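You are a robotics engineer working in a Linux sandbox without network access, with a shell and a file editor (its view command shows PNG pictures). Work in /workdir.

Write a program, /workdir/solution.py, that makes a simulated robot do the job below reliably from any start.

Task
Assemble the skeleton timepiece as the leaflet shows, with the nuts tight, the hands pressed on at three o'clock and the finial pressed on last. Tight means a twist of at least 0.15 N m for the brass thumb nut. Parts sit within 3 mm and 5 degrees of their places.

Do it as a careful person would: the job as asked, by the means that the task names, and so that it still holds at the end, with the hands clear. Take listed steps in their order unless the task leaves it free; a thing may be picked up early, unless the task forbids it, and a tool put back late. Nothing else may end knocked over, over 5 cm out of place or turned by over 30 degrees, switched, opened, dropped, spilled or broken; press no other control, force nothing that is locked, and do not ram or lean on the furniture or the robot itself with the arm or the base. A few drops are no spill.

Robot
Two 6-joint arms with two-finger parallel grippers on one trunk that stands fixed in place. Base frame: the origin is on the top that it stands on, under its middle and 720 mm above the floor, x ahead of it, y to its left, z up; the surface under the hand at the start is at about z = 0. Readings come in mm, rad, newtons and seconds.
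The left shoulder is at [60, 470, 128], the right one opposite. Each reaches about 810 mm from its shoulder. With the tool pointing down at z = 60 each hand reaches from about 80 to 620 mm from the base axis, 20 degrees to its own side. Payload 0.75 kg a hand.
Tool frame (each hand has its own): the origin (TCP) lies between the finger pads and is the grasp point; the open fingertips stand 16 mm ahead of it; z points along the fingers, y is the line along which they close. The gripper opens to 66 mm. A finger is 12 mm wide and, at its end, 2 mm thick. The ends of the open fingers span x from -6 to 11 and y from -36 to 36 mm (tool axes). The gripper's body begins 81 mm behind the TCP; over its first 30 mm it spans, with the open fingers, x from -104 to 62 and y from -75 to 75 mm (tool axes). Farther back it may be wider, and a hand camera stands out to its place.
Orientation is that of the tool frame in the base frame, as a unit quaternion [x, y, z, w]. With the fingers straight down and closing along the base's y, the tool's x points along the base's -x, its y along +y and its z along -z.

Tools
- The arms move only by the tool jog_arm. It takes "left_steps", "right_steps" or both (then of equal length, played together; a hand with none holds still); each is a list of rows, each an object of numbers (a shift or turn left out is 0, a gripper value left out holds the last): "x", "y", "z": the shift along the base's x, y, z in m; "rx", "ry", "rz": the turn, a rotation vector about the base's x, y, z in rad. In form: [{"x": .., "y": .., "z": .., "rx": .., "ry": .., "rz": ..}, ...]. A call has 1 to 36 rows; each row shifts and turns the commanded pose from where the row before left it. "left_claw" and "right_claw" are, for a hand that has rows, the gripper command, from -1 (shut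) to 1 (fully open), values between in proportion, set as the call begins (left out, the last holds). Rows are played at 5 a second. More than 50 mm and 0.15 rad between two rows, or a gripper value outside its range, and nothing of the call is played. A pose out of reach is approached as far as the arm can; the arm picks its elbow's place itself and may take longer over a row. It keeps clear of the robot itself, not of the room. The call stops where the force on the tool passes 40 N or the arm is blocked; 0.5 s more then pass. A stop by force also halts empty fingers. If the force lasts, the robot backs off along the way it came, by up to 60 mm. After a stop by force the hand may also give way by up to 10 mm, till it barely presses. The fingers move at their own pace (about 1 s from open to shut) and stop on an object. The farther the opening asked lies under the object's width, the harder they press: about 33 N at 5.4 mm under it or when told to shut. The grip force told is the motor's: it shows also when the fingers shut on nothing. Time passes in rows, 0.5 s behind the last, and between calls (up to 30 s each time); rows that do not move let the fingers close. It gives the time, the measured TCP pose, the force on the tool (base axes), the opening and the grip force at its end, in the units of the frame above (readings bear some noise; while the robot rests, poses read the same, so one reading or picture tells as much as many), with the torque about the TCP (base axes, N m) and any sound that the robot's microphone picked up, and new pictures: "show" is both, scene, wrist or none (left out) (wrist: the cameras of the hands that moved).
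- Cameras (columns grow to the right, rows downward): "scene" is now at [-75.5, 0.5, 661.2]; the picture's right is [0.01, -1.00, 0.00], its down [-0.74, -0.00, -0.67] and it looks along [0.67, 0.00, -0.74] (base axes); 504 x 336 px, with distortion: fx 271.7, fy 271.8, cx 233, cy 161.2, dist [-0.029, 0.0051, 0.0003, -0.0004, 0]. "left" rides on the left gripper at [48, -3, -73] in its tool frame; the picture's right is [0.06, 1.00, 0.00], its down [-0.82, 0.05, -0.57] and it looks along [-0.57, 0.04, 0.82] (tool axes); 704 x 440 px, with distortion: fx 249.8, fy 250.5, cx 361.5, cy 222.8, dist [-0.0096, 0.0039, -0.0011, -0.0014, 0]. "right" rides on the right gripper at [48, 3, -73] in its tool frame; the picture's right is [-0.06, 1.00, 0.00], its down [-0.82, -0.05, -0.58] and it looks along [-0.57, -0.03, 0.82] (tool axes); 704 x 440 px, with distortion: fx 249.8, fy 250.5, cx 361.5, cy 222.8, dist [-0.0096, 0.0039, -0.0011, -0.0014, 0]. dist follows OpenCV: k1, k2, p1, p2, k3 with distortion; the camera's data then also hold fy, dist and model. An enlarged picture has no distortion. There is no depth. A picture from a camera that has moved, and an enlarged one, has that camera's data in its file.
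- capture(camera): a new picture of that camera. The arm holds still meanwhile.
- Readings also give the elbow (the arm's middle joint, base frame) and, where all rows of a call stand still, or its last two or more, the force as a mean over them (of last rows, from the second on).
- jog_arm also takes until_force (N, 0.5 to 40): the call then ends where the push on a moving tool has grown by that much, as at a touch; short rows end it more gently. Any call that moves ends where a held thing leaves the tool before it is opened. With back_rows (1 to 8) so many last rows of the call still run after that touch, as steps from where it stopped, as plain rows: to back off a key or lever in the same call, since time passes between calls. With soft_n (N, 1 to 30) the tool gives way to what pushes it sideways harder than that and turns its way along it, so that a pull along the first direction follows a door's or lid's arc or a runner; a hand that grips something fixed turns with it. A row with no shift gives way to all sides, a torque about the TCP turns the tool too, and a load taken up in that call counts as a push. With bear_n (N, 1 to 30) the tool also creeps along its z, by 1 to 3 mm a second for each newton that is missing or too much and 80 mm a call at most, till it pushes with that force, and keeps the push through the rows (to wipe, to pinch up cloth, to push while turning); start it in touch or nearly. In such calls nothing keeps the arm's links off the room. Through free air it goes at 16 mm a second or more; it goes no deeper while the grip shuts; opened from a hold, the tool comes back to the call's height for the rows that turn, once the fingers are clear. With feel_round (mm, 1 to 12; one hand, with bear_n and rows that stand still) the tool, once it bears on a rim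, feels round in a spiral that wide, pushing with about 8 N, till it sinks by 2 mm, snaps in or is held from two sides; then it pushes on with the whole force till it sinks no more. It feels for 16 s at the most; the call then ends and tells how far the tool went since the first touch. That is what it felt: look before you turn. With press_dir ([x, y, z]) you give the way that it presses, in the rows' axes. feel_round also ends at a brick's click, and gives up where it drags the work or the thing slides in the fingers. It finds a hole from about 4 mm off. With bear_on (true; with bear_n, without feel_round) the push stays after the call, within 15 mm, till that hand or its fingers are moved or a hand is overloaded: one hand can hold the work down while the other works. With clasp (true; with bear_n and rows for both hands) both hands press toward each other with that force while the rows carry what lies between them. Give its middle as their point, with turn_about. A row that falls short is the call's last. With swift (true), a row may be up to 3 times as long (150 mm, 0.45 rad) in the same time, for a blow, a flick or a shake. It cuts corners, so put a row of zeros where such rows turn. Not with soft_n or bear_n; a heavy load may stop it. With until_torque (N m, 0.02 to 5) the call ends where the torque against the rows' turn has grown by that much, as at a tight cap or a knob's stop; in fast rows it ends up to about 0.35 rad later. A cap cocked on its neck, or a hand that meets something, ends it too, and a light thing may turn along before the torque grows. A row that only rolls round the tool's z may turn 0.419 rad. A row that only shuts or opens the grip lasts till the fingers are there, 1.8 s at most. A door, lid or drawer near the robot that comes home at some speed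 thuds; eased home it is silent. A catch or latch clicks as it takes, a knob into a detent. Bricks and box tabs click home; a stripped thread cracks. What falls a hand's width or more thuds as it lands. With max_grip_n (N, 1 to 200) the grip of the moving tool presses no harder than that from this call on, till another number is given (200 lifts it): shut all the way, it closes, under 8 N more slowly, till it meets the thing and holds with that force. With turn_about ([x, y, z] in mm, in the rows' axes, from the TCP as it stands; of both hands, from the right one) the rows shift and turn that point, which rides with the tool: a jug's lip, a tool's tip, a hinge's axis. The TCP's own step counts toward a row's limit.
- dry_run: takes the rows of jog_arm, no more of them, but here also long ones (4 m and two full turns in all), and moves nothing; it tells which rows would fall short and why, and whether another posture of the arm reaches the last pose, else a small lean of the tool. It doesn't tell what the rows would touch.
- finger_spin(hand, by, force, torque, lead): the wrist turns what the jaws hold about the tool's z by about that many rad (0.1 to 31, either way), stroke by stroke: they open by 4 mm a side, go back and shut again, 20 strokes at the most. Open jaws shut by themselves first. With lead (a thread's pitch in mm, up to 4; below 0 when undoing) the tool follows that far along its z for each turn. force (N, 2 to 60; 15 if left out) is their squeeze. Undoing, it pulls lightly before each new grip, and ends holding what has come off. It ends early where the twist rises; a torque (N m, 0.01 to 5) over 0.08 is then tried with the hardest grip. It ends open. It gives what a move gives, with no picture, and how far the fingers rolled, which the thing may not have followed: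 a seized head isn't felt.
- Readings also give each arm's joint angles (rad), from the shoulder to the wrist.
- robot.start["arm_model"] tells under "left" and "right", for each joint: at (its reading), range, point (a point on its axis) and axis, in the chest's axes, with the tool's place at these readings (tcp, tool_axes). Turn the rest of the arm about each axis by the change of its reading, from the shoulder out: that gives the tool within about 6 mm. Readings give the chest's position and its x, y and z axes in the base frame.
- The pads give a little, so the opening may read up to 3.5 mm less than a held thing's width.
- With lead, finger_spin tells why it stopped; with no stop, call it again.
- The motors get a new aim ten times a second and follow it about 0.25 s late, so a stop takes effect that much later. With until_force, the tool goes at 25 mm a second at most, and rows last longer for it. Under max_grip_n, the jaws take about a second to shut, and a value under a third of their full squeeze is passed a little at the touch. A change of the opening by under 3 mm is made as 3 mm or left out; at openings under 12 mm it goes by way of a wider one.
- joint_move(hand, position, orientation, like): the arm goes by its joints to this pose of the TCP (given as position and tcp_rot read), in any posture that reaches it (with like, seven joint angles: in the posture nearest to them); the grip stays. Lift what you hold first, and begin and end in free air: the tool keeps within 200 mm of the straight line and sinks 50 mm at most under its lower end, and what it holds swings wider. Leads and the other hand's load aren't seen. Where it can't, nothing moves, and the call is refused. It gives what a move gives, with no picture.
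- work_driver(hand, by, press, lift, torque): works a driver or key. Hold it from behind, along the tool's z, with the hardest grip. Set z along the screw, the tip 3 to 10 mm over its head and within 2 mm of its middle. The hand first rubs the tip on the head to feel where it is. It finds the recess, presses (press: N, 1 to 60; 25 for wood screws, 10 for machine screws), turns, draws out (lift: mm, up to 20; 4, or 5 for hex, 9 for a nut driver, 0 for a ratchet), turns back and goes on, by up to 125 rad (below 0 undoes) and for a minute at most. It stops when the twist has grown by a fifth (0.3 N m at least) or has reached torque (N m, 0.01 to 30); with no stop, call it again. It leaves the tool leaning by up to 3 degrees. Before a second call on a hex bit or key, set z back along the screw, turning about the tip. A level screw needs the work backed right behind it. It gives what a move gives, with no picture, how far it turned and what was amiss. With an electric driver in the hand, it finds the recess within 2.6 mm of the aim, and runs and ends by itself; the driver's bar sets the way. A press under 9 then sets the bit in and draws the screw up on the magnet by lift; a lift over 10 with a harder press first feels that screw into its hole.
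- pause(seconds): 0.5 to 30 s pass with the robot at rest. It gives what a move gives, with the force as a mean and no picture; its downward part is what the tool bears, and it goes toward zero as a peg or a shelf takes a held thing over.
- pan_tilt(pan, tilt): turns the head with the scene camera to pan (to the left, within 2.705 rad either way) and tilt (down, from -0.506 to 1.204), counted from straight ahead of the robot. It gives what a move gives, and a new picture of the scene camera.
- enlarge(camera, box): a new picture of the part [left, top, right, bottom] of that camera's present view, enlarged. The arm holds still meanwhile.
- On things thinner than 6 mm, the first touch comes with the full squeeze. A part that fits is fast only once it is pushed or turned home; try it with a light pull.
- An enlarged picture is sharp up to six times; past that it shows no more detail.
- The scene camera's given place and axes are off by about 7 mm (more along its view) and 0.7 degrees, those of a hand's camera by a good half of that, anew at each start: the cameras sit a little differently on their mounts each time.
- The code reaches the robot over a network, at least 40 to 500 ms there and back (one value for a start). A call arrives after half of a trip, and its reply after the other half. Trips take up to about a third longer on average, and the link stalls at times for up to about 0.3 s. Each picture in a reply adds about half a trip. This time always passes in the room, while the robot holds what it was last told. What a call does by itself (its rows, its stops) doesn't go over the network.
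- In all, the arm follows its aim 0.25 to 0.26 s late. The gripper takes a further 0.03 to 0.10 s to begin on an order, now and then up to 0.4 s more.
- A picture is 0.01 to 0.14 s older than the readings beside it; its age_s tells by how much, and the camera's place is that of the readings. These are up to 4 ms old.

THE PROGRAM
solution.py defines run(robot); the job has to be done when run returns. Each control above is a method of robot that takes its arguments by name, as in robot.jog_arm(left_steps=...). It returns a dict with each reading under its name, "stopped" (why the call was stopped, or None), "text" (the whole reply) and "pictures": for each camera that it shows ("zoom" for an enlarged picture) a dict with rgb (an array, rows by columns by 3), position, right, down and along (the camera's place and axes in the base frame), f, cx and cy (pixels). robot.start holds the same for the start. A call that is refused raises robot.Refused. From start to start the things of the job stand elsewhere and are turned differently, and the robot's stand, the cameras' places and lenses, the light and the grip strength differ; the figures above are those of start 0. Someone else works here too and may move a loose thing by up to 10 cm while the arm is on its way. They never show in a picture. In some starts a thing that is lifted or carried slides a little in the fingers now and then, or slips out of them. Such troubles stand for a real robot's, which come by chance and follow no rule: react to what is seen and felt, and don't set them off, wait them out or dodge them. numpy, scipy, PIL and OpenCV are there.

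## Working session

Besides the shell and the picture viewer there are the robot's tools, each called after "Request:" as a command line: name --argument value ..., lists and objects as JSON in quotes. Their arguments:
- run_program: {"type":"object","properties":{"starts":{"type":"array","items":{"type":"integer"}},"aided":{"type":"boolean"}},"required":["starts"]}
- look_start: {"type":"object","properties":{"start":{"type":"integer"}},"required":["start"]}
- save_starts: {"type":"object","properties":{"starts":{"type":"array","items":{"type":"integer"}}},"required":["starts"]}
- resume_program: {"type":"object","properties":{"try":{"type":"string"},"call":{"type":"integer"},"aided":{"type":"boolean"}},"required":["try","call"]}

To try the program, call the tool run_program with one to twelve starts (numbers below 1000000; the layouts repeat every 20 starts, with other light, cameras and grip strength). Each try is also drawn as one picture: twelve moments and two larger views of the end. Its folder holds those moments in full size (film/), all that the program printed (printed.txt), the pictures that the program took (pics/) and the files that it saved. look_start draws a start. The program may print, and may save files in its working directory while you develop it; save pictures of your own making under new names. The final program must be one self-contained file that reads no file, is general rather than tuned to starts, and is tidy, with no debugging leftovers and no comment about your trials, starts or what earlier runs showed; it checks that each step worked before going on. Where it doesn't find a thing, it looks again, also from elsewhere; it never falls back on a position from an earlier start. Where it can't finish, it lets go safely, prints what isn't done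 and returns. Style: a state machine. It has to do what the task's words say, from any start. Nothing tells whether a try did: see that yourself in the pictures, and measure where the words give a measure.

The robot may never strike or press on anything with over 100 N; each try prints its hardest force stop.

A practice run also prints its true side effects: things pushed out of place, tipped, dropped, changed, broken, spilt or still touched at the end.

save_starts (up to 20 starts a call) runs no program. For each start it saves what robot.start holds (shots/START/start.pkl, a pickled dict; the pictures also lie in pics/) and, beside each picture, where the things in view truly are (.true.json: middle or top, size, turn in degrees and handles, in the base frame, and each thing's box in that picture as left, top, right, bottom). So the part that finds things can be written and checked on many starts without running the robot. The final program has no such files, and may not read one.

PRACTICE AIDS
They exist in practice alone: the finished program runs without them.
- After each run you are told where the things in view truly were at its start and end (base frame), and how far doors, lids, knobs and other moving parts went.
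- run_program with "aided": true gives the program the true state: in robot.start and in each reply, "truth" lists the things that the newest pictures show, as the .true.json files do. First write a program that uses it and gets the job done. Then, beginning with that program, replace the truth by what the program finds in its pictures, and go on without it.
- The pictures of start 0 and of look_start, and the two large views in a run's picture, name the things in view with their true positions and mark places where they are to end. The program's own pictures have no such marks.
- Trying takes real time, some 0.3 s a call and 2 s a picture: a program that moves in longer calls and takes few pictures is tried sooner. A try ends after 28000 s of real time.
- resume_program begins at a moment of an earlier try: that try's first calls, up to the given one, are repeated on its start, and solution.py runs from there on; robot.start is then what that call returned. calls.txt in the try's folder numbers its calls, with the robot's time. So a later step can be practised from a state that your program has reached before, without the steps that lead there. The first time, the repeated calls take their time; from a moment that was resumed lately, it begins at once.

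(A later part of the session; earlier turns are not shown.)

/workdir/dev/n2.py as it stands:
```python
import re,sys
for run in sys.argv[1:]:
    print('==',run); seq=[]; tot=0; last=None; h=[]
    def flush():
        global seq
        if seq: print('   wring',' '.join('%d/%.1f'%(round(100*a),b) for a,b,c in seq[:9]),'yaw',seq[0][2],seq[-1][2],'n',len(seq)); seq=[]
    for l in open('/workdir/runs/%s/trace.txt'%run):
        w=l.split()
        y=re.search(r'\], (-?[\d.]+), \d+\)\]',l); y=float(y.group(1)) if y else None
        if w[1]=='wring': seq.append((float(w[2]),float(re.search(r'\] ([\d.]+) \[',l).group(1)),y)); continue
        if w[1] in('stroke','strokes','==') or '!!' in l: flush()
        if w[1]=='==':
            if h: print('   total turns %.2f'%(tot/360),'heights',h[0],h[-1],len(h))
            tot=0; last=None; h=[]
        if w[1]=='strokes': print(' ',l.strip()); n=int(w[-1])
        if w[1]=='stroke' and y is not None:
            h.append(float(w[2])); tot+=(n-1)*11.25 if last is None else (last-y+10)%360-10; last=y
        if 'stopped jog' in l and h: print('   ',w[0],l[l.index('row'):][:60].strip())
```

```bash
cd /workdir && cat src/h_scene.py src/j_scout.py
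```

```text
# ------------------------------------------------------------------- scene

BENCH, BENCH_HALF, BENCH_DENSITY = np.array([400.0, 0, 12]), np.array([320, 560]), 0.7
CARRY_HEIGHT, MAT_BEVEL = 150, 2.5


def bench_plan(picture, mat):
    return Plan(picture, mat, BENCH, BENCH_HALF, BENCH_DENSITY)


def signed_distance(mask):
    out, within = (cv2.distanceTransform(m.astype(np.uint8), cv2.DIST_L2, 5) for m in (~mask, mask))
    return np.minimum(out, 1000) / BENCH_DENSITY - np.minimum(within, 1000) / BENCH_DENSITY


class Scene:
    """What is known to be on the bench: the plate, the parts, the mat, and low or bulky clutter."""

    def __init__(self):
        self.plate = Thing(PLATE, pose([400, 0, PLATE_LEVEL]))
        self.parts, self.tried_grips = [], []
        self.maps, self.mat_back = None, 525

    def things(self, without=None):
        return [thing for thing in [self.plate] + self.parts if thing is not without]

    def screens(self, point, reach, without=None):
        return [(thing.kind.solids, thing.T) for thing in self.things(without)
                if np.linalg.norm(thing.middle - point) < reach + thing.kind.radius]

    def assembly(self):
        """The shape of the plate with what is mounted on it."""
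        return PLATE_MARKS + [Mounted(part.kind.solids, inv(self.plate.T) @ part.T) for part in self.parts if part.mounted]

    def move_plate(self, T):
        shift = T @ inv(self.plate.T)
        for thing in [self.plate] + [part for part in self.parts if part.mounted]:
            thing.T = shift @ thing.T

    def accounts_for(self, picture, point):
        """Whether a known part is seen at a point."""
        return any(picture.covers(apply(part.T, part.kind.corners), point, 4) for part in self.parts)

    def map_clutter(self, views):
        """Marks what no view shows as ground and no known thing accounts for."""
        blue = ground = low = strange = False
        for picture, mat in views:
            plan = bench_plan(picture, mat)
            near, unknown = plan.within(430), ~plan.covered(self.things())
            blue, ground = blue | plan.blue & near, ground | (plan.ground > 0.7) & near
            low = low | (plan.small() > 0.5) & unknown & near
            strange = strange | (plan.strange() > 0.5) & unknown
        blue = cv2.morphologyEx(blue.astype(np.uint8), cv2.MORPH_OPEN, np.ones((15, 15), np.uint8))
        mat = cv2.fillConvexPoly(np.zeros_like(blue), cv2.boxPoints(cv2.minAreaRect(cv2.findNonZero(blue))).astype(np.int32), 1)
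        covered = np.zeros_like(blue)
        cv2.fillConvexPoly(covered, cv2.convexHull(self.cells(apply(self.plate.T, PLATE.corners))), 1)
        masks = mat > 0, low & ~ground, bulky(strange & ~ground & (covered == 0), BENCH_DENSITY)
        self.maps = np.dstack([signed_distance(mask) for mask in masks]) - [MAT_BEVEL, 0, 0]
        self.mat_back = plan.points[mat > 0][:, 0].max()

    def add(self, part):
        """Notes a part. What was taken for clutter in its place is the part itself."""
        self.parts.append(part)
        if self.maps is not None:
            footprint = np.zeros(self.maps.shape[:2], np.uint8)
            cv2.fillConvexPoly(footprint, cv2.convexHull(self.cells(apply(part.T, part.kind.corners))), 1)
            self.maps[..., 1] = signed_distance((self.maps[..., 1] < 0) & ~grown(footprint, 7 * BENCH_DENSITY))

    @staticmethod
    def cells(X):
        cells = (np.clip(X[..., :2] - BENCH[:2], -BENCH_HALF, BENCH_HALF - 3) + BENCH_HALF) * BENCH_DENSITY
        return np.round(cells).astype(np.int32)

    def aside(self, X):
        """How far points are, seen from above, from the mat, from low clutter and from bulky things."""
        if self.maps is None:
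            return np.zeros(len(X)), np.full(len(X), 100.0), self.mat_back + 10 - X[:, 0]
        cells = self.cells(X)
        return self.maps[cells[:, 1], cells[:, 0]].T

    def free_places(self, part):
        """The roomiest level place for a part in each of some stretches of the bench."""
        X = np.array([[x, y, 35.0] for x in range(190, 500, 10) for y in range(-300, 300, 10)])
        mat, low, bulk = self.aside(X)
        gaps = [thing.kind.distance(apply(inv(thing.T), X - EZ * 15)) for thing in self.things(part)]
        room = np.minimum.reduce(gaps + [low + 8, bulk - 20, np.abs(mat) + 14]) - min(part.kind.radius, 30)
        X[:, 2], merit = np.where(mat < 0, MAT, TABLE), np.minimum(room, 30) - 0.02 * np.abs(X[:, 0] - 300) - 5 * (mat > 0)
        stretches = [np.flatnonzero((X[:, 1] >= y) & (X[:, 1] < y + 120) & (room > 10)) for y in range(-300, 300, 120)]
        return [X[stretch[merit[stretch].argmax()]] for stretch in stretches if len(stretch)]

    def distances(self, X, without=None):
        """How far each point is from everything (up to 25 mm), and how far from bulky things if they stand upright.

        Bulky things rise behind the mat at least as steeply as the leaflet. Height over the mat
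        or the table counts for more than other distances, as it is known better.
        """
        flat = X.reshape(-1, 3)
        z, (mat, low, bulk) = flat[:, 2], self.aside(flat)
        d = np.minimum.reduce([2.4 * (z - TABLE), outside(mat, 2.4 * (z - MAT), -999, 0), outside(low, z, -99, 24),
                               np.maximum(bulk - 8, 0.57 * z - 0.82 * (flat[:, 0] - self.mat_back - 8))])
        for thing in self.things(without):
            corners = apply(thing.T, thing.kind.corners)
            near = np.flatnonzero(z < corners[:, 2].max() + 25)
            near = near[((flat[near, :2] > corners.min(0)[:2] - 25) & (flat[near, :2] < corners.max(0)[:2] + 25)).all(1)]
            d[near] = np.minimum(d[near], thing.kind.distance(apply(inv(thing.T), flat[near])))
        return np.stack([np.minimum(d, 25), outside(bulk - 8, z, -99, 93)]).reshape(2, *X.shape[:-1])


@lru_cache(64)
def hand_points(opening):
    """Points on the fingers and the gripper's body (tool frame), and the extra room that each needs."""
    points, room = [], []
    for back in (0, 3, 7, 12, 18, 25, 33, 42, 52, 62):
        for side in (-1, 1):
            a, b, c, d = finger_section(back, opening, side)
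            rim = [a, b, c, d, (a + c) / 2, (b + d) / 2] + [(a + b) / 2, (c + d) / 2, (3 * b + d) / 4, (b + 3 * d) / 4] * (back > 20)
            points += rim
            room += [0.06 * back] * len(rim)
    body = [(x, y, -81) for x in np.linspace(-104, 62, 10) for y in np.linspace(-75, 75, 9)]
    body += [(x, y, z) for z in (-100, -125) for x in (-104, 70) for y in np.linspace(-75, 75, 9)]
    body += [(x, y, -68) for x in (38, 62) for y in (-22, 0, 22)]
    return np.vstack([points, body]), np.r_[room, [9] * len(body)]


# ------------------------------------------------------- getting about, looking

# Views of the plate for the left arm (mirrored for the right): place on the plate, distance, bearing, lean.
PLATE_VIEWS = [((0, 0), 330, 0, 10), ((0, 60), 230, -50, 15), ((0, 0), 250, -70, 30), ((0, -30), 200, -20, 35),
               ((0, 60), 280, -150, 0), ((0, 40), 330, 40, 5), ((-20, 30), 170, -60, 25), ((0, 30), 260, -10, 15),
               ((0, 20), 300, -40, 5), ((0, 50), 220, 20, 20)]
CELLS = [np.array([x, side * y, 20.0]) for side in (1, -1)
         for x, y in [(200, 130), (350, 130), (500, 130), (500, 380), (350, 380), (200, 380)]]
SURE = 0.66


class Scout:
    """Moves the arms about above the bench, and keeps the scene up to date with their cameras."""

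    def __init__(self, robot):
        self.arms = [Arm(robot, "left"), Arm(robot, "right")]
        self.calibration = Calibration(self.arms)
        self.scene = Scene()
        self.false_leads, self.hunches, self.examined, self.last_seen = [], [], [], {}

    @staticmethod
    def rest(arm):
        point = arm.shoulder * [1, 0.85, 0] + [220, 0, 260]
        T = pose(point, tool_axes(arm.bearing(point), 0))
        if np.linalg.norm(arm.tool()[:3, 3] - point) > 40:
            arm.travel(T)

    def travel(self, arm, T, opening=None):
        """Takes one arm to a pose, with the other out of its way."""
        self.rest(self.arms[1 - self.arms.index(arm)])
        arm.travel(T, opening)

    def nearest_arm(self, point):
        return min(self.arms, key=lambda arm: np.linalg.norm(arm.shoulder - point))

    def view(self, arm, point, distance, bearing=0.0, lean=0.1, slant=0.17):
        """Takes the camera to where it sees a point, as nearly in the wanted way as it can."""
        X, room = hand_points(OPEN)
        ways = [(abs(extra) + 0.3 * pull + farther / 150, farther, pull, extra)
                for extra in rad(np.arange(-10, 50, 5)) for pull in (0, 0.3, 0.6, 1) for farther in (0, 20, 45, 80)]
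        for _, farther, pull, extra in sorted(ways):
            T = arm.viewpoint(point, distance + farther, bearing + pull * wrap(arm.bearing(point) - bearing), lean + extra, slant)
            hand = apply(T, X)
            clear = hand[:, 2].min() > CARRY_HEIGHT and arm.crowding(T) < 10
            if clear and arm.leeway(T) > 0.15 and (self.scene.distances(hand) - room).min() > 10:
                self.travel(arm, T, OPEN)
                return True
        return False

    # The plate

    def sight_plate(self, arm, view, reach):
        """Looks at the plate in one way, and learns from it if it shows well."""
        (x, y), distance, bearing, lean = view
        if not self.view(arm, apply(self.scene.plate.T, [x, -arm.sign * y, 20]), distance, -arm.sign * rad(bearing), rad(lean)):
            return False
        shape = self.scene.assembly()
        fit = seek_plate(arm.picture(), arm.mat, shape, self.scene.plate.T, reach)
        if fit is None:
            return False
        picture = arm.picture(apply(fit.T, PLATE.corners))
        fit = fit_edges([picture], shape, fit.T, np.zeros(3), stiffness(0.02, 5), (6, 4, 3, 2, 2))
        if fit.support < 0.7:
            return False
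        self.scene.move_plate(self.calibration.learn(arm, fit))
        return True

    def calibrate(self, arm):
        arm.find_mount()
        good = 0
        for view in PLATE_VIEWS:
            good += self.sight_plate(arm, view, 40 if good else 150)
            if good == 6:
                break
        if good < 3:
            raise Mishap("the plate was not made out")
        arm.gauge_friction()

    def locate_plate(self):
        """Finds the plate anew, in case it was moved."""
        self.calibration.forget_plate()
        seen = 0
        for view, arm in product(PLATE_VIEWS[:4], self.arms):
            seen += self.sight_plate(arm, view, 30 if seen else 120)
            if seen == 2:
                return
        raise Mishap("the plate was not made out")

    # The parts

    def missing(self, kinds):
        """Those of the kinds of which fewer parts are known than the leaflet needs."""
        known = [part.kind for part in self.scene.parts]
        return [kind for kind in kinds if known.count(kind) < sum(step.kind is kind for step in LEAFLET)]

    def accept(self, guess):
        """Notes a guessed part, unless its place is taken, it has twice proved false there, or all of its kind are mounted."""
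        kind, middle = guess.kind, apply(guess.T, guess.kind.centre)
        taken = any(np.linalg.norm(middle - part.middle) < 9 for part in self.scene.parts)
        failures = sum(part.kind is kind and np.linalg.norm(middle - part.middle) < 9 for part in self.false_leads)
        mounted = sum(part.kind is kind and part.mounted for part in self.scene.parts)
        if taken or failures > 1 or mounted == sum(step.kind is kind for step in LEAFLET):
            return False
        self.scene.add(Thing(kind, guess.T))
        return True

    def lose(self, part, place, genuine):
        """Forgets a part, which is to be sought again from some place."""
        self.scene.parts.remove(part)
        self.false_leads += [part] * (not genuine)
        if genuine or part.kind not in self.last_seen:
            self.last_seen[part.kind] = np.r_[place[:2], 20]

    def close_look(self, point, bearing):
        arm = self.nearest_arm(point)
        return self.view(arm, point, 220, bearing, slant=0.45) and Sighting(arm.picture(point + ring(52, 0, 8)), arm.mat, point)

    def examine(self, spots, wanted, bearing):
        """Looks closely at spots (each with the picture that showed it); gives the looks that left doubt."""
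        doubts = []
        for seen_in, point in spots:
            near = [other for other in self.examined if np.linalg.norm(point - other) < 12]
            near += [doubt for doubt in doubts if np.linalg.norm(point - doubt.point) < 24]
            if near or self.scene.accounts_for(seen_in, point) or not set(self.missing(wanted)) - {BRIDGE}:
                continue
            self.examined.append(point)
            sighting = self.close_look(point, bearing)
            while sighting and not self.scene.accounts_for(sighting.picture, point):
                guess = sighting.identify(KINDS, self.scene.things(), False)
                if not (guess and guess.trust > SURE and self.accept(guess)):
                    doubts.append(sighting)
                    break
        return doubts

    def resolve(self, doubts, wanted, bearing):
        """Tries the missing kinds, in any posture, on close looks that showed no part standing flat.

        What seems to be there is looked at from another side, too.
        """
        for sighting in doubts:
            kinds = [kind for kind in self.missing(wanted) if kind is not BRIDGE]
            unknown = kinds and not self.scene.accounts_for(sighting.picture, sighting.point)
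            guess = unknown and sighting.identify(kinds, self.scene.things(), True)
            if guess and guess.trust > 0.5:
                middle = apply(guess.T, guess.kind.centre)
                other = self.close_look(middle, bearing - 1.9 * np.sign(middle[1]))
                trust = other.weigh(guess, self.scene.things()) if other else guess.trust - 0.1
                trace('hunch', guess.kind.name, middle, np.degrees(angle(guess.T[:3, 2], EZ)), guess.trust, trust, _tr(_NAMES.get(guess.kind.name, guess.kind.name), middle))  #dev
                guess.trust = (guess.trust + trust) / 2
                if not (guess.trust > SURE and self.accept(guess)):
                    self.hunches.append(guess)

    def follow_hunches(self):
        """Makes do with doubtful sightings of parts that are still missing."""
        for guess in sorted(self.hunches, key=lambda guess: -guess.trust):
            if guess.trust > 0.48 and self.missing([guess.kind]):
                self.accept(guess)

    def sweep(self, points, wanted, bearing=0.0, only_new=False):
        """Looks down on these points, then closely at what stands out there; gives the wide pictures."""
        views, doubts, faint = [], [], []
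        for arm in self.arms:
            spots = []
            for point in points:
                if self.nearest_arm(point) is arm and self.view(arm, point, 330, bearing):
                    picture = arm.picture()
                    views.append((picture, arm.mat))
                    if BRIDGE in self.missing(wanted):
                        fit = seek_bridge(picture, arm.mat, pose(point), 200, self.scene.things())
                        if fit and fit.support > 0.6:
                            self.scene.add(Thing(BRIDGE, fit.T))
                    spots += [(strength, picture, picture.on_level(picture.project(spot), 24)[0])
                              for spot, strength in bench_plan(picture, arm.mat).spots(self.scene.things(), 385)
                              if not only_new or self.scene.aside(spot[None])[1] > 4]
            doubts += self.examine([spot[1:] for spot in spots if spot[0] > 0.6], wanted, bearing)
            faint += [spot for spot in spots if spot[0] <= 0.6]
        self.resolve(doubts, wanted, bearing)
        faint = [spot[1:] for spot in sorted(faint, key=lambda spot: -spot[0]) if not self.scene.accounts_for(*spot[1:])]
        self.resolve(self.examine(faint[:2 + len(points) // 3], wanted, bearing), wanted, bearing)
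        return views

    def survey(self):
        self.hunches, self.examined = [], []
        views = self.sweep(CELLS, KINDS + [BRIDGE])
        self.follow_hunches()
        self.scene.map_clutter(views)

    def search(self, kind, attempt):
        """Looks for a part where it was last seen, then ever farther from there.

        The first time, what lay there from the start is passed over; later it is all seen from other sides.
        """
        self.hunches, self.examined = [], []
        place, known = self.last_seen.get(kind), len(self.scene.parts)
        cells = CELLS if place is None else [place] + sorted(CELLS, key=lambda cell: np.linalg.norm(cell - place))
        for cell in cells:
            self.sweep([cell], [kind], (0, 0.8, -0.8)[attempt % 3], place is not None and attempt % 3 == 0)
            if any(part.kind is kind for part in self.scene.parts[known:]):
                return True
        self.follow_hunches()
        return False
```

```bash
cd /workdir && python dev/n2.py 042_start20 042_start25 042_start27 2>&1 | cut -c1-200 | head -90
```

```text
== 042_start20
  #557 strokes left 0.00 27
    #602 row 3 (left hand): the torque grew by the amount asked; the
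   wring -19/20.5 2/20.5 3/20.5 0/20.5 3/20.5 5/20.5 1/20.5 9/20.5 3/20.5 yaw 120.0 101.0 n 12
    #633 row 13 (left hand): the held thing left the tool; the comman
  #652 strokes left 0.00 27
   wring -10/21.7 25/21.7 26/21.7 yaw 93.0 92.0 n 3
   total turns 6.09 heights 4.79 -0.71 10
  #708 strokes right 0.00 26
    #773 row 24 (right hand): the held thing left the tool; the comma
  #794 strokes right 0.00 26
   wring -8/21.4 29/21.4 23/21.4 yaw -136.0 -137.0 n 3
   total turns 6.10 heights 6.51 0.83 10
  #843 strokes right 20.00 13
  #870 strokes right 20.00 13
    #989 row 23 (right hand): the held thing left the tool; the comma
  #1005 strokes right 20.00 13
    #1021 row 3 (right hand): the torque grew by the amount asked; the
   wring -32/22.0 3/22.0 9/22.0 4/22.0 7/21.7 -4/21.7 0/21.7 1/21.4 -13/21.4 yaw -111.0 -111.0 n 12
    #1042 row 13 (right hand): the torque grew by the amount asked; th
   wring -27/20.5 4/20.5 5/20.5 8/20.5 3/20.5 0/20.5 7/20.5 3/20.5 4/20.5 yaw -112.0 -112.0 n 11
    #1054 row 2 (right hand): the held thing left the tool; the comman
  #1070 strokes right 20.00 13
    #1122 row 9 (right hand): the torque grew by the amount asked; the
   wring -18/21.7 24/21.7 18/21.7 21/21.7 21/21.7 18/22.0 13/22.0 14/22.0 15/22.0 yaw -112.0 -113.0 n 15
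    #1146 row 3 (right hand): the torque grew by the amount asked; the
   wring -25/22.0 22/22.0 21/22.0 20/22.0 20/22.0 11/22.0 14/22.0 13/22.0 17/21.7 yaw -113.0 -113.0 n 15
   wring 27/21.7 25/21.7 yaw -168.0 -168.0 n 2
   total turns 6.22 heights 7.47 2.09 28
== 042_start25
  #684 strokes left 0.00 27
    #750 row 12 (left hand): the torque grew by the amount asked; the
   wring -17/20.5 27/20.7 24/20.7 yaw -88.0 -88.0 n 3
   total turns 6.09 heights 6.07 0.42 8
  #800 strokes right 0.00 26
    #859 row 28 (right hand): the held thing left the tool; the comma
  #883 strokes right 0.00 26
   wring -3/21.4 23/21.6 20/21.6 20/21.6 7/21.6 21/21.9 20/21.9 18/21.9 19/21.9 yaw 133.0 132.0 n 16
    #920 row 26 (right hand): the held thing left the tool; the comma
  #941 strokes right 0.00 27
   wring -4/21.4 21/21.4 19/21.4 26/21.4 23/21.4 23/21.6 20/21.6 21/21.6 18/21.6 yaw 134.0 132.0 n 22
    #977 row 2 (right hand): the torque grew by the amount asked; the
   wring -11/21.2 25/21.2 24/21.2 26/21.2 28/21.4 yaw 131.0 131.0 n 5
   total turns 6.11 heights 5.44 -0.48 13
  #1021 strokes right 20.00 13
   wring 14/20.5 24/20.5 18/20.5 22/20.5 31/20.5 yaw -178.0 179.0 n 5
   total turns 6.00 heights 5.94 0.43 16
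== 042_start27
  #562 strokes left 0.00 27
    #618 row 11 (left hand): the torque grew by the amount asked; the
   wring -19/22.0 2/22.0 4/22.0 3/22.0 1/22.0 4/22.0 5/22.0 3/22.0 1/22.0 yaw -131.0 -149.0 n 12
    #636 row 3 (left hand): the torque grew by the amount asked; the
   wring -21/20.5 5/20.5 4/20.5 1/20.5 6/20.5 3/20.5 2/20.5 6/20.5 7/20.5 yaw -155.0 -173.0 n 12
    #655 row 36 (left hand): the torque grew by the amount asked; the
   wring -22/21.7 7/21.7 5/21.7 6/21.7 4/21.7 8/21.7 3/21.7 4/21.7 7/21.7 yaw -7.0 -26.0 n 12
    #676 row 12 (left hand): the torque grew by the amount asked; the
   wring -29/20.8 25/20.8 26/20.8 yaw 94.0 93.0 n 3
   total turns 6.08 heights 6.47 1.08 10
  #720 strokes right 0.00 26
   wring 21/22.0 18/22.0 18/22.0 18/22.0 16/22.0 17/22.0 21/22.0 18/22.0 13/22.0 yaw -47.0 -48.0 n 16
    #811 row 27 (right hand): the force on the tool passed its limit
  #827 strokes right 0.00 27
   wring -22/21.1 30/21.4 27/21.4 yaw -45.0 -46.0 n 3
   total turns 6.10 heights 5.65 0.25 11
  #893 strokes right 30.00 13
    #1003 row 18 (right hand): the torque grew by the amount asked; th
   wring -29/20.5 -3/20.5 -1/20.5 -2/20.5 -18/20.5 -10/20.5 -5/20.5 -19/20.5 4/20.5 yaw -39.0 -57.0 n 12
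    #1022 row 17 (right hand): the held thing left the tool; the comma
  #1038 strokes right 30.00 13
   wring -21/21.7 -5/21.7 1/21.7 2/21.7 9/21.7 8/21.7 -4/21.7 -4/21.7 -2/21.7 yaw -57.0 -75.0 n 12
    #1076 row 15 (right hand): the torque grew by the amount asked; th
   wring -14/21.4 19/21.4 14/21.4 12/21.7 20/21.7 16/21.7 9/21.7 6/22.0 14/22.0 yaw -106.0 -108.0 n 13
    #1095 row 14 (right hand): the torque grew by the amount asked; th
  #1112 strokes right 30.00 13
   wring -12/22.0 17/22.0 9/22.0 18/22.0 14/21.7 4/21.7 6/21.7 6/21.7 -1/21.4 yaw -108.0 -108.0 n 13
    #1158 row 6 (right hand): the torque grew by the amount asked; the
   wring -27/20.8 25/20.8 27/20.8 yaw -108.0 -109.0 n 3
   total turns 7.06 heights 5.98 0.94 23
```

```bash
cd /workdir && grep -n "strokes" runs/042_start2[0367]/trace.txt | head; awk '/strokes/{f=1} f' runs/042_start26/trace.txt | head -70 | cut -c1-190
```

```text
runs/042_start20/trace.txt:228:#557 strokes left 0.00 27
runs/042_start20/trace.txt:282:#652 strokes left 0.00 27
runs/042_start20/trace.txt:315:#708 strokes right 0.00 26
runs/042_start20/trace.txt:357:#794 strokes right 0.00 26
runs/042_start20/trace.txt:386:#843 strokes right 20.00 13
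runs/042_start20/trace.txt:396:#870 strokes right 20.00 13
runs/042_start20/trace.txt:466:#1005 strokes right 20.00 13
runs/042_start20/trace.txt:511:#1070 strokes right 20.00 13
runs/042_start23/trace.txt:247:#601 strokes left 0.00 26
runs/042_start23/trace.txt:308:#707 strokes right 0.00 27
#617 strokes left 0.00 27
#620 find 0.97 [390.5 118.3 93.7] [-2.5 0.2 0.6] 0.18
#622 find 0.98 [390.5 118. 94.2] [-0. -0.3 0.5] 0.25
#625 find 0.94 [390.3 118.4 94. ] [-0.2 0.3 -0.2] 0.25
#626 shut 22.40 23.00 [-1.7 -1. 2.1] [-5.1 7.4 -0.1]
#627 stroke 5.00 True twist 0.09 [14. -13.2 -0.5] miss [2.2 0.9 -1.6] 20.70 [([396.0, 118.0, 101.0], 57.0, 0)]
#630 find 0.98 [389.8 118. 93.3] [-0.4 -0.4 -0.7] 0.19
#632 reach 0 0.60 [0.3 0.9 -0. ] -1.20
#633 shut 22.40 23.00 [0.2 -1.4 -0.1] [1.5 -2.4 0.4]
#634 stroke 4.27 True twist 0.11 [9. -10.1 1.1] miss [1.8 1.5 -0.2] 21.10 [([396.0, 118.0, 100.0], 148.0, 0)]
#637 find 0.95 [390.2 118.5 92.4] [0.4 0.6 -0.8] 0.29
#639 reach 0 0.60 [-0. 0.4 0.8] -1.79
#640 shut 22.40 23.00 [0.4 -1.2 -0.8] [-1.3 2.2 -0.7]
#641 stroke 3.45 True twist 0.12 [5.4 -6.7 0.9] miss [1. 0.9 -0.3] 21.10 [([396.0, 118.0, 99.0], -122.0, 0)]
#644 find 0.94 [390.1 118.1 91.8] [-0.1 -0.4 -0.6] 0.31
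#646 reach 0 0.60 [-0.2 0.2 0.4] 0.17
#647 shut 22.40 23.00 [-0.4 -1. -0.5] [-4.3 5.6 0.8]
#648 stroke 2.84 True twist 0.10 [9.1 -8.9 -0.8] miss [2.1 1.2 -1. ] 20.70 [([396.0, 118.0, 98.0], -32.0, 0)]
#651 find 0.99 [390.3 118. 90.7] [0.2 -0.1 -1.1] 0.38
#653 reach 0 0.60 [0.6 -0.4 1.1] -0.67
#654 shut 21.80 23.00 [0.1 -1.1 -1. ] [-2.1 3.7 -0.5]
#656 stroke 1.74 False twist 0.11 [6.1 -7. 3.1] miss [1.4 1.1 2. ] 21.80 [([396.0, 118.0, 98.0], 40.0, 0)]
#659 find 0.95 [390.3 118.6 90.4] [-0. 0.5 -0.3] 0.18
#661 reach 0 0.60 [1.5 -1.1 -0.9] -0.46
#662 reach 0 0.60 [-0.2 1.3 -0.8] -1.77
#663 reach 0 0 [0.3 0.3 -0.7] -0.45
#664 shut 20.40 23.00 [0.7 -1. 0.5] [-2.6 1.8 0.1]
#666 stroke 1.39 False twist 0.11 [9.3 -9.1 0.3] miss [1.8 0.6 0.8] 20.40 [([396.0, 118.0, 97.0], 102.0, 0)]
#669 find 0.97 [390.6 118. 89.3] [0.3 -0.6 -1.1] 0.13
#671 reach 0 0.60 [0.5 0.4 0.7] -0.26
#672 shut 21.80 23.00 [-0.1 -0.8 -0.8] [1.1 -0.7 -0.9]
#674 stroke 0.34 False twist 0.09 [7.5 -8.7 2.5] miss [1.4 1. 1.9] 21.80 [([396.0, 118.0, 96.0], 170.0, 0)]
#677 find 0.98 [390.5 118.1 88.7] [-0. 0.1 -0.6] 0.25
#679 reach 0 0.60 [1.1 0.9 0.1] -0.14
#680 reach 0 0.60 [0.2 0.6 0.2] -1.15
#681 shut 20.40 23.00 [-0.5 -0.9 -0.4] [-3.8 4.6 1. ]
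#682 !! stopped jog_arm stopped in row 15 (left hand): the torque grew by the amount asked; the commanded pose is now the measured one
#682 stroke -0.30 False twist -0.14 [-1. 1.7 -0.2] miss [0. 0. 0.] 20.40 [([396.0, 118.0, 96.0], 101.0, 0)]
#682 wring -0.23 turned [0. 0. 0.] [-1. 1.7 -0.2] 20.40 [([396.0, 118.0, 96.0], 101.0, 0)]
#683 wring 0.01 turned [0.1 0.1 -1.2] [2. -2.8 0.8] 20.40 [([396.0, 118.0, 96.0], 100.0, 0)]
#684 wring -0.01 turned [-0.1 0.2 -2.9] [2. -2.3 0.1] 20.40 [([396.0, 118.0, 96.0], 98.0, 0)]
#685 wring -0.00 turned [-0.2 0.2 -4.8] [2.6 -2.4 1.4] 20.40 [([396.0, 118.0, 96.0], 96.0, 0)]
#686 wring 0.02 turned [-0.2 0.2 -6.6] [3. -2. 1.3] 20.40 [([396.0, 118.0, 96.0], 95.0, 0)]
#687 wring 0.07 turned [-0.3 0.1 -8.4] [-4.5 4. -0.3] 20.40 [([396.0, 118.0, 96.0], 93.0, 0)]
#688 wring 0.10 turned [-0.3 0.1 -9.6] [-4.3 3.5 -0.2] 20.40 [([396.0, 118.0, 96.0], 91.0, 0)]
#689 wring 0.05 turned [-0.2 0.2 -11.6] [2.2 -2.1 0.4] 20.40 [([396.0, 118.0, 96.0], 90.0, 0)]
#690 wring 0.06 turned [-0.3 0.2 -13.4] [-4.8 4.8 -0.3] 20.40 [([396.0, 118.0, 96.0], 88.0, 0)]
#691 wring 0.01 turned [-0.3 0.1 -15.3] [2.1 -1.1 0. ] 20.40 [([396.0, 118.0, 96.0], 86.0, 0)]
#692 wring 0.06 turned [-0.3 0.3 -16.6] [-4.3 3.7 -0.5] 20.40 [([396.0, 118.0, 96.0], 85.0, 0)]
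#693 wring 0.03 turned [-0.3 0.2 -18.3] [-4.1 3.4 -1. ] 20.40 [([396.0, 118.0, 96.0], 83.0, 0)]
#697 find 0.97 [390.3 118.1 88.4] [-0.2 0. -0.3] 0.06
#699 reach 0 0.60 [-0.4 0.8 -0.2] -0.83
#700 shut 20.40 23.00 [-0.8 -1.3 -0.2] [-4. 3.8 -0.2]
#702 stroke -0.58 False twist 0.12 [19. -18.7 -2.9] miss [13.1 -1.4 1.2] 13.90 [([394.0, 118.0, 95.0], -53.0, 0)]
#705 find 0.93 [388.6 118.7 87.9] [-1.7 0.6 -0.5] 0.24
#707 reach 0 0.60 [1.5 -0.3 -1.6] -1.20
#708 reach 0 0.60 [0. -0. -1.4] -0.97
#709 reach 0 0 [-0.4 0.5 -1.3] -1.38
#710 shut 20.70 23.00 [-1.5 -1. 1.1] [0. -0.5 -0.3]
#711 !! stopped jog_arm stopped in row 24 (left hand): the held thing left the tool; the commanded pose is now the measured one
#711 stroke -1.08 False twist 0.05 [5.7 -4.8 4.6] miss [0. 0. 0.] 8.50 [([395.0, 118.0, 95.0], -54.0, 0)]
#711 !! step 12, screw: the fingers slipped on the nut
#726 plate 0.90 57 [4. 1.5 -0.1] [-0.3 0.4 -0.5]
#726 check 0.98 [1.1 -0.5 -0.9] [-0. 0. -0.] [([395.0, 118.0, 95.0], -54.0, 0)]
#727 strokes left 0.00 27
#730 find 0.95 [389.7 117.2 87.6] [4.7 0.8 -1.4] 0.25
#732 find 0.94 [389.5 117. 87.8] [-0.2 -0.2 0.2] 0.52
#734 reach 2 0.60 [-0.5 0.6 0.9] -1.05
#736 find 0.94 [389.6 117.5 88. ] [0.1 0.5 0.1] 0.54
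#738 reach 0 0.60 [0.8 0.2 -0.4] -1.34
```

```bash
cd /workdir && for r in 29 26; do echo "--- $r"; awk '/== bridge/{f=1} /== brass thumb/{if(f)exit} f' runs/042_start$r/trace.txt | cut -c1-150 | head -75; done
```

```text
--- 29
#486 == bridge bar left final cost 2.90 pitch 10 h 1.00 from [279.7 1.4 25. ] 1 to [394. 7.6 81. ] 0
#490 find 0.81 [279.6 -0.7 20.6] [-0.1 -2.2 -0.4] 0.13
#492 find 0.77 [279.3 0.2 20.1] [-0.3 1. -0.5] 0.18
#494 reach 16.81 0.60 [-0.6 0.4 3.4] 0.66
#496 reach 2 0.60 [-0.5 1.9 -2.1] 2.67
#497 reach 2 0.60 [-0.5 0.4 2.4] -6.02
#498 reach 2 0 [-0.8 1.1 -0. ] 2.45
#500 reach 0 0.60 [0.4 -0.1 -1.2] 3.49
#501 reach 0 0.60 [0.1 0.4 -1.2] -0.89
#502 reach 0 0 [-0.3 -0.6 -1.2] -1.10
#503 shut 19.70 20 [1.6 0.8 1.1] [2.4 -2.6 0. ]
#505 held 0.74 pad [-0.8 -0.1 0.1] turn [0. -0.6 0.1] opening 19.70
#508 plate 0.91 58 [1.8 1.9 5. ] [0. -0.6 -0.1]
#508 offset [-2.2 -1. 18.5] tilt [-0.2 0.9 0.1] [-11.9 15. -7.8]
#510 offset [0.7 -1.2 7.3] tilt [0.5 0.2 0.2] [13.6 -16.6 0. ]
#512 offset [0.4 -0.1 11.2] tilt [0.4 -0. -0.1] [13.4 -15.7 0. ]
#514 offset [0.9 -0.8 8.4] tilt [0.4 -0.1 -0.2] [2.6 -2.5 1. ]
#516 offset [-1.3 0.3 7.3] tilt [1. 0.7 -0.2] [0.9 -0.9 -7.3]
#518 offset [0.2 -1.8 9.8] tilt [0.2 0.3 -0.1] [6.2 -8.9 -4. ]
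#520 offset [0.3 1.2 12.2] tilt [0.7 0.1 -0.1] [6.4 -7.1 -4.5]
#522 offset [1.3 0.2 8.4] tilt [0.7 0.3 -0. ] [1.8 -2. 1.3]
#524 offset [0.5 0.1 -4. ] tilt [2.2 1.5 -0.1] [-3.7 3.8 2.1]
#526 held 0.77 pad [-0.4 0.1 -0.2] turn [0.1 11.1 -0. ] opening 19.80
#526 offset [1. -0. -1.2] tilt [10.2 -0.4 -0.1] [9.2 -11.7 6.4]
#528 offset [1.2 -0.2 -0.9] tilt [10. -0.6 -0. ] [12.1 -15. 3.3]
#530 offset [0.4 0.3 -1.1] tilt [10.2 -0.3 -0.1] [6.3 -7.7 -3.8]
#532 offset [0.2 2.2 2.4] tilt [10.3 -0.4 -0.1] [1.5 -1.1 -7.8]
#534 offset [-0.3 -3.6 16.2] tilt [3.1 -0.8 -0.4] [9. -10.9 3. ]
#536 held 0.80 pad [1.1 0. -0.7] turn [-0. 6.8 0.1] opening 19.70
#536 offset [-0.1 -0.8 -0.7] tilt [10.1 -0.7 -0.4] [-5.2 7.4 5.4]
#538 offset [-0.6 -0.6 -0.6] tilt [10.1 -0.7 -0.4] [-1.5 -0.8 -3.9]
#540 offset [-0.2 -0.3 -0.4] tilt [10.1 -0.6 -0.3] [8.3 -9.7 -3. ]
#542 offset [0.4 -0.9 -0.6] tilt [10.1 -0.5 -0.2] [-6.3 7.1 2.4]
#542 stir
#544 held 0.81 pad [-0.7 -0. 0.5] turn [0. 4. -0.2] opening 19.80
#544 offset [0. -3.7 -10.7] tilt [13.8 -0.5 -0.1] [4.6 -6.8 7.5]
#546 held 0.31 pad [-0.4 0.4 -0.4] turn [0.2 -5. -0. ] opening 19.80
#546 !! step 11, seat: the part is not seen in the fingers
#578 plate 0.78 514 [0.5 1.1 -0.9] [-0.1 0.4 -0.2]
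#578 check 0.32 [0.7 0.9 3.5] [0.1 -0.5 0.2] [([394.0, 3.0, 122.0], 91.0, 14)]
#581 plate 0.70 441 [-1.4 0.4 1.1] [0.1 0.1 -0.1]
#581 check 0.22 [0.7 -0.6 16.2] [-0. -0.3 -0.1] [([394.0, 3.0, 122.0], 91.0, 14)]
#581 !! step 11, check: the part is not seen on its post
#830 !! not done: bridge bar, brass thumb nut, brass thumb nut, brass thumb nut, clock face, hour hand, minute hand, finial
#830 !! calls 830 robot time 1009.10 wall 2478 cpu 134
--- 26
#526 == bridge bar left final cost 2.67 pitch 10 h 1.00 from [274.5 -0.4 24.9] 1 to [391.9 6.1 81. ] 0
#530 find 0.93 [276.3 -0.2 19.3] [1.7 0.2 -1.6] 0.60
#532 find 0.94 [275.3 -0.1 19.3] [-1. 0.1 0. ] 0.52
#536 reach 0 0.60 [-0.7 -0.8 -1.1] -0.92
#537 reach 0 0.60 [0.2 -0.6 -1.1] -1.41
#538 reach 0 0 [0.1 0.5 -1.2] -1.47
#539 shut 19.70 20 [0.7 0. 1.1] [-0.3 0.1 0.7]
#541 held 0.91 pad [0.1 0. -0.5] turn [0.5 -0.4 0.7] opening 19.70
#544 plate 0.90 59 [0.5 1.1 5. ] [-0.1 -0.5 -0.6]
#544 offset [-3.4 -6.9 15.1] tilt [-0.1 0.8 -0.7] [15.6 -20.1 2.4]
#546 offset [2.6 2. 7.7] tilt [0. 0.1 0.1] [14.7 -19.6 0.2]
#548 offset [0.4 -0.2 8.1] tilt [-0.4 0.9 -0. ] [7.1 -7.9 -2.1]
#550 offset [-0.7 -1. -4. ] tilt [0.3 2.2 -0. ] [1.4 -2.9 0.6]
#552 held 0.91 pad [0.6 0. -0.4] turn [0.5 11.4 0.4] opening 19.70
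#552 offset [-1.5 1.3 -1.3] tilt [10.1 -0.3 -0.5] [11.9 -14. 4.1]
#554 offset [-1.6 1.9 -1.2] tilt [10.2 -0. -0.3] [4.4 -4.6 -4.1]
#556 offset [-1.4 1.3 4. ] tilt [9.7 -0.1 -0.2] [10.3 -13.1 -2.2]
#558 plate 0.84 95 [-0.4 -0.6 -0.9] [0.1 -0.8 -0.7]
#558 offset [-2.1 -0.9 2.8] tilt [4. 0.5 -0.5] [12.7 -15.3 -2. ]
#560 offset [-2.2 -1. 6.6] tilt [1.3 -0.1 -0.6] [9.3 -13.3 -4.2]
#562 offset [-0.7 -0.9 6.4] tilt [1.4 -0.1 -0. ] [-0.7 0. -5.8]
#564 held 0.93 pad [-0.2 -0. -0.1] turn [0.1 -2. -0.1] opening 19.70
#564 offset [-1.1 -1.1 -3.3] tilt [0.2 1. -0. ] [-2. 1.4 -0.2]
#564 stir
#566 offset [-0.7 -1.1 -8.2] tilt [0.6 1.3 0.1] [-3.1 2.3 -1. ]
#568 offset [-0.2 -1.2 -38.8] tilt [-0.2 0.2 -0.2] [9.8 -12.8 0.4]
#570 offset [-0.2 -1.2 -38.7] tilt [-0.1 0.1 -0.2] [-3. 4.7 4.8]
#573 offset [0.6 -2.2 -46. ] tilt [-0.2 0.2 -0. ] [9.1 -12.3 -3. ]
#579 plate 0.78 552 [1.9 -1.3 -2.3] [-0. -0.2 -0.6]
#579 check 0.94 [-0.6 0. 1.4] [-0.2 1.7 0. ] [([396.0, 6.0, 85.0], -90.0, 0)]
```

```bash
cd /workdir && cat dev/ed.py dev/lg.py && grep -h "left the tool\|not seen in the fingers" runs/04*/trace.txt | cut -c1-110 | head -40; for r in 23 27 31; do grep -n -B3 "step.*pick\|step.*align\|step.*relay" runs/042_start$r/trace.txt | cut -c1-150 | head -24; done
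```

```text
def sub(f,a,b):
    f='/workdir/src/'+f; s=open(f).read(); assert s.count(a)==1,(f,a,s.count(a)); open(f,'w').write(s.replace(a,b))
def between(f,a,b,new):
    f='/workdir/src/'+f; s=open(f).read(); i=s.index(a); j=s.index(b,i+1) if b else len(s); open(f,'w').write(s[:i]+new+s[j:])
import sys; sys.path.insert(0,'/workdir/dev')
import os; os.environ["OPENBLAS_NUM_THREADS"]="1"
from sol import *
import pickle,time,glob
np.set_printoptions(suppress=True,linewidth=170,precision=2)
def load(run):
    L=[]
    for n in sorted(glob.glob(f'/workdir/runs/{run}/log*.pkl')):
        f=open(n,'rb')
        while f.peek(1): L+=pickle.load(f)
    return L
def calls(run): return pickle.load(open(f'/workdir/runs/{run}/calls.pkl','rb'))
def pic(e):
    d=dict(e['data']); d['rgb']=cv2.imdecode(d['rgb'],1); p=Picture(d,e['camera']); p.blocked=cv2.imdecode(e['blocked'],0); return p
def draw(p,items=(),screens=(),text=''):
    im=p.rgb[:,:,::-1].copy()
    for k,(solids,T) in enumerate(items):
        for u in Outline(p,solids,T,screens).uv: cv2.circle(im,tuple(np.round(u*4).astype(int)),4,[(255,0,255),(0,255,0),(0,0,255)][k%3],-1,cv2.LINE_AA,2)
    cv2.putText(im,text,(3,22),0,.8,(0,255,255),2); return im
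def sheet(ims,cols,w=400,name='m'):
    ims=[cv2.resize(i,(w,int(w*ims[0].shape[0]/ims[0].shape[1])),interpolation=cv2.INTER_AREA) for i in ims]
    while len(ims)%cols: ims.append(ims[0]*0)
    cv2.imwrite(f'/workdir/view/{name}.png',np.vstack([np.hstack(ims[i:i+cols]) for i in range(0,len(ims),cols)]))

def plate_true(s):
    s%=20
    return pose([368 if s==18 else 418,-50 if s in(4,11) else 50 if s in(12,15) else 0,36])
#627 !! stopped jog_arm stopped in row 24 (left hand): the held thing left the tool; the commanded pose is now
#645 !! stopped jog_arm stopped in row 30 (left hand): the held thing left the tool; the commanded pose is now
#665 !! stopped jog_arm stopped in row 1 (left hand): the held thing left the tool; the commanded pose is now 
#665 !! step 12, screw: stopped in row 1 (left hand): the held thing left the tool; the commanded pose is now 
#739 !! stopped jog_arm stopped in row 15 (left hand): the held thing left the tool; the commanded pose is now
#757 !! stopped jog_arm stopped in row 26 (left hand): the held thing left the tool; the commanded pose is now
#809 !! stopped jog_arm stopped in row 1 (left hand): the held thing left the tool; the commanded pose is now 
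#809 !! step 12, screw: stopped in row 1 (left hand): the held thing left the tool; the commanded pose is now 
#947 !! stopped jog_arm stopped in row 1 (right hand): the held thing left the tool; the commanded pose is now
#947 !! step 13, screw: stopped in row 1 (right hand): the held thing left the tool; the commanded pose is now
#990 !! stopped jog_arm stopped in row 2 (right hand): the held thing left the tool; the commanded pose is now
#990 !! step 13, screw: stopped in row 2 (right hand): the held thing left the tool; the commanded pose is now
#1021 !! stopped jog_arm stopped in row 1 (right hand): the held thing left the tool; the commanded pose is no
#1021 !! step 13, screw: stopped in row 1 (right hand): the held thing left the tool; the commanded pose is no
#1051 !! stopped jog_arm stopped in row 1 (right hand): the held thing left the tool; the commanded pose is no
#1051 !! step 13, screw: stopped in row 1 (right hand): the held thing left the tool; the commanded pose is no
#1098 !! stopped jog_arm stopped in row 14 (right hand): the held thing left the tool; the commanded pose is n
#1116 !! stopped jog_arm stopped in row 36 (right hand): the held thing left the tool; the commanded pose is n
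#1135 !! stopped jog_arm stopped in row 8 (right hand): the held thing left the tool; the commanded pose is no
#1153 !! stopped jog_arm stopped in row 25 (right hand): the held thing left the tool; the commanded pose is n
#590 !! stopped jog_arm stopped in row 6 (left hand): the held thing left the tool; the commanded pose is now 
#590 !! step 12, pick: stopped in row 6 (left hand): the held thing left the tool; the commanded pose is now t
#822 !! stopped jog_arm stopped in row 28 (right hand): the held thing left the tool; the commanded pose is no
#867 !! stopped jog_arm stopped in row 2 (right hand): the held thing left the tool; the commanded pose is now
#867 !! step 13, screw: stopped in row 2 (right hand): the held thing left the tool; the commanded pose is now
#899 !! stopped jog_arm stopped in row 1 (right hand): the held thing left the tool; the commanded pose is now
#899 !! step 13, screw: stopped in row 1 (right hand): the held thing left the tool; the commanded pose is now
#931 !! stopped jog_arm stopped in row 26 (right hand): the held thing left the tool; the commanded pose is no
#975 !! stopped jog_arm stopped in row 25 (right hand): the held thing left the tool; the commanded pose is no
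#1093 !! stopped jog_arm stopped in row 1 (right hand): the held thing left the tool; the commanded pose is no
#1093 !! step 14, align: stopped in row 1 (right hand): the held thing left the tool; the commanded pose is no
#194 !! stopped jog_arm stopped in row 6 (left hand): the held thing left the tool; the commanded pose is now 
#194 !! step 2, pick: stopped in row 6 (left hand): the held thing left the tool; the commanded pose is now th
#656 !! stopped jog_arm stopped in row 27 (left hand): the held thing left the tool; the commanded pose is now
#702 !! stopped jog_arm stopped in row 26 (left hand): the held thing left the tool; the commanded pose is now
#743 !! stopped jog_arm stopped in row 26 (left hand): the held thing left the tool; the commanded pose is now
#794 !! stopped jog_arm stopped in row 28 (left hand): the held thing left the tool; the commanded pose is now
#843 !! stopped jog_arm stopped in row 29 (left hand): the held thing left the tool; the commanded pose is now
#995 !! stopped jog_arm stopped in row 1 (right hand): the held thing left the tool; the commanded pose is now
#995 !! step 13, screw: stopped in row 1 (right hand): the held thing left the tool; the commanded pose is now
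25-#166 reach 2 0.60 [-0.3 1. -1. ] 2.33
26-#167 shut 10.10 11.50 [-0.1 0.7 -0.7] [-4. 1.9 0. ]
27-#168 !! stopped jog_arm stopped in row 6 (left hand): the held thing left the tool; the commanded pose is now the measured one
28:#168 !! step 2, pick: stopped in row 6 (left hand): the held thing left the tool; the commanded pose is now the measured one
--
34-#186 reach 0 0 [0.8 -0.5 1.8] -1.89
35-#187 shut 10.10 11.50 [0.3 -1.1 -1.9] [-0.2 -0.7 -0.5]
36-#188 !! stopped jog_arm stopped in row 6 (left hand): the held thing left the tool; the commanded pose is now the measured one
37:#188 !! step 2, pick: stopped in row 6 (left hand): the held thing left the tool; the commanded pose is now the measured one
59-#232 reach 2 0.60 [0.1 1. 1.9] -5.19
60-#234 shut 10.20 11.50 [-1.3 -0. 0.1] [-3.8 3.8 2.8]
61-#235 !! stopped jog_arm stopped in row 6 (left hand): the held thing left the tool; the commanded pose is now the measured one
62:#235 !! step 4, pick: stopped in row 6 (left hand): the held thing left the tool; the commanded pose is now the measured one
15-#152 shut 10.80 11.50 [0.6 -0.2 -0.9] [-1.8 2. 1. ]
16-#153 !! stopped jog_arm stopped in row 6 (left hand): the held thing left the tool; the commanded pose is now the measured one
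17-#153 sound ['heard: thud'] {'heard': 'thud'}
18:#153 !! step 1, pick: stopped in row 6 (left hand): the held thing left the tool; the commanded pose is now the measured one
--
147-#433 reach 2 0.60 [1. -0.3 1.4] 2.64
148-#435 shut 13.00 14 [1. -0.1 2. ] [-4.2 5.3 1.4]
149-#437 held 0.31 pad [0.6 2.1 8.8] turn [-0.1 0.9 0. ] opening 14.30
150:#437 !! step 8, pick: the part is not seen in the fingers
151-#441 held 0.27 pad [2.3 2. 0.7] turn [-0.7 4.1 -0.1] opening 14.30
152:#441 !! step 8, relay: the part is not seen in the fingers
153-#445 held 0.25 pad [2.5 2. 0.4] turn [-0.5 4.1 -0. ] opening 14.30
154:#445 !! step 8, relay: the part is not seen in the fingers
155-#449 held 0.22 pad [2.4 2. 0.7] turn [-0.1 3.8 -0. ] opening 14.30
156:#449 !! step 8, relay: the part is not seen in the fingers
157-#453 held 0.23 pad [2.3 2. 0.8] turn [-0.1 4. -0. ] opening 14.30
158:#453 !! step 8, relay: the part is not seen in the fingers
159-#457 held 0.23 pad [2.4 2. 0.6] turn [-0.3 3.9 -0. ] opening 14.30
160:#457 !! step 8, relay: the part is not seen in the fingers
161-#461 held 0.23 pad [2.2 1.9 1.1] turn [-0.4 4.1 -0. ] opening 14.30
162:#461 !! step 8, relay: the part is not seen in the fingers
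163-#465 held 0.24 pad [2.3 1.9 1. ] turn [-0.1 3.8 -0. ] opening 14.30
164:#465 !! step 8, relay: the part is not seen in the fingers
165-#469 held 0.23 pad [2.4 2. 0.5] turn [-0.2 3.9 -0. ] opening 14.30
```

```bash
cd /workdir && grep -n "step.*\(pick\|align\|relay\|insert\|seat\)" runs/0[2-4]*/trace.txt | grep -v "042_start31\|042_start25.*relay" | cut -c6-150 | head -50; grep -B4 -A3 "step 8, pick\|not seen in the fingers" runs/042_start25/trace.txt | cut -c1-150 | head -20
```

```text
033_start3/trace.txt:17:#523 !! step 12, pick: the fingers did not close on the part
034_start3/trace.txt:67:#638 !! step 14, pick: stopped in row 3 (right hand): the held thing left the tool; the commanded pose is now the measure
038_start1/trace.txt:76:#243 !! step 18, pick: the fingers were stopped on their way down
038_start1/trace.txt:80:#256 !! step 18, pick: the fingers were stopped on their way down
038_start1/trace.txt:84:#369 !! step 18, pick: the fingers were stopped on their way down
038_start1/trace.txt:88:#382 !! step 18, pick: the fingers were stopped on their way down
038_start1/trace.txt:92:#503 !! step 18, pick: it is not where it was
038_start17/trace.txt:68:#257 !! step 18, pick: it is not where it was
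038_start7/trace.txt:39:#279 !! step 17, pick: the fingers were stopped on their way down
040_start10/trace.txt:246:#590 !! step 12, pick: stopped in row 6 (left hand): the held thing left the tool; the commanded pose is now the measur
040_start10/trace.txt:476:#1057 !! step 14, pick: it is not where it was
040_start10/trace.txt:489:#1093 !! step 14, align: stopped in row 1 (right hand): the held thing left the tool; the commanded pose is now the mea
040_start10/trace.txt:492:#1126 !! step 14, pick: it is not where it was
040_start10/trace.txt:495:#1141 !! step 14, pick: it is not where it was
040_start10/trace.txt:498:#1187 !! step 14, pick: it is not where it was
040_start10/trace.txt:506:#1255 !! step 14, pick: the fingers did not close on the part
040_start12/trace.txt:84:#299 !! step 6, pick: it is not where it was
040_start12/trace.txt:94:#345 !! step 6, pick: it is not where it was
040_start12/trace.txt:106:#376 !! step 6, pick: it is not where it was
040_start12/trace.txt:118:#470 !! step 6, pick: it is not where it was
040_start12/trace.txt:127:#501 !! step 6, pick: it is not where it was
040_start12/trace.txt:137:#532 !! step 6, pick: it is not where it was
040_start13/trace.txt:33:#194 !! step 2, pick: stopped in row 6 (left hand): the held thing left the tool; the commanded pose is now the measured
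040_start13/trace.txt:38:#215 !! step 2, pick: stopped in row 9 (left hand): the force on the tool passed its limit at 46 N (the readings are fro
040_start13/trace.txt:42:#228 !! step 2, pick: the fingers were stopped on their way down
040_start13/trace.txt:52:#247 !! step 2, pick: the fingers were stopped on their way down
040_start13/trace.txt:64:#450 !! step 2, pick: the fingers were stopped on their way down
040_start17/trace.txt:148:#521 !! step 9, pick: it is not where it was
040_start17/trace.txt:158:#544 !! step 9, pick: the fingers were stopped on their way down
040_start17/trace.txt:161:#557 !! step 9, pick: it is not where it was
040_start17/trace.txt:241:#823 !! step 11, insert: the plate is not where it was
040_start17/trace.txt:283:#902 !! step 11, insert: the plate is not where it was
040_start17/trace.txt:287:#922 !! step 11, pick: stopped in row 3 (left hand): the arm was blocked (hand on something outside); the commanded pos
040_start4/trace.txt:50:#244 !! step 4, pick: it is not where it was
042_start23/trace.txt:28:#168 !! step 2, pick: stopped in row 6 (left hand): the held thing left the tool; the commanded pose is now the measured
042_start23/trace.txt:37:#188 !! step 2, pick: stopped in row 6 (left hand): the held thing left the tool; the commanded pose is now the measured
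042_start25/trace.txt:194:#521 !! step 10, insert: the part is not seen in the fingers
042_start27/trace.txt:62:#235 !! step 4, pick: stopped in row 6 (left hand): the held thing left the tool; the commanded pose is now the measured
042_start29/trace.txt:220:#546 !! step 11, seat: the part is not seen in the fingers
#517 offset [0.5 0.4 5. ] tilt [-0.3 -0.2 -0.2] [-4.9 -5.8 -3.5]
#519 offset [0.9 1. -0.1] tilt [-0.6 0.7 -0.2] [-12.3 -12.4 3. ]
#519 stir
#521 held 0.33 pad [-0.9 -0.3 -1.7] turn [0.1 1.7 -0. ] opening 50.10
#521 !! step 10, insert: the part is not seen in the fingers
#525 held 0.26 pad [-1.1 -0.4 -0.7] turn [-0.3 1. 0. ] opening 49.90
#525 !! step 10, relay: the part is not seen in the fingers
#529 held 0.28 pad [-0.8 -0.9 -0. ] turn [0.1 0. -0.1] opening 49.90
#529 !! step 10, relay: the part is not seen in the fingers
#533 held 0.26 pad [-1.2 -0.5 -0.6] turn [-0.2 0.6 -0. ] opening 49.90
#533 !! step 10, relay: the part is not seen in the fingers
#537 held 0.37 pad [-4.2 -0.8 -3.8] turn [-0. 1.4 -0. ] opening 49.90
#537 !! step 10, relay: the part is not seen in the fingers
#541 held 0.29 pad [-1.6 -1. -0. ] turn [0.1 0.3 -0.1] opening 49.90
#541 !! step 10, relay: the part is not seen in the fingers
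#545 held 0.41 pad [-7.4 -0.7 0.4] turn [-0.4 -1. -0. ] opening 49.90
#559 == steel bell right final cost 6.39 pitch -10 h 7.00 from [476.2 -313.2 19.5] 0 to [456.9 -51.5 69. ] 0
#562 find 0.88 [459.3 -316.5 9.1] [-16.9 -3.4 -0.4] 0.33
```

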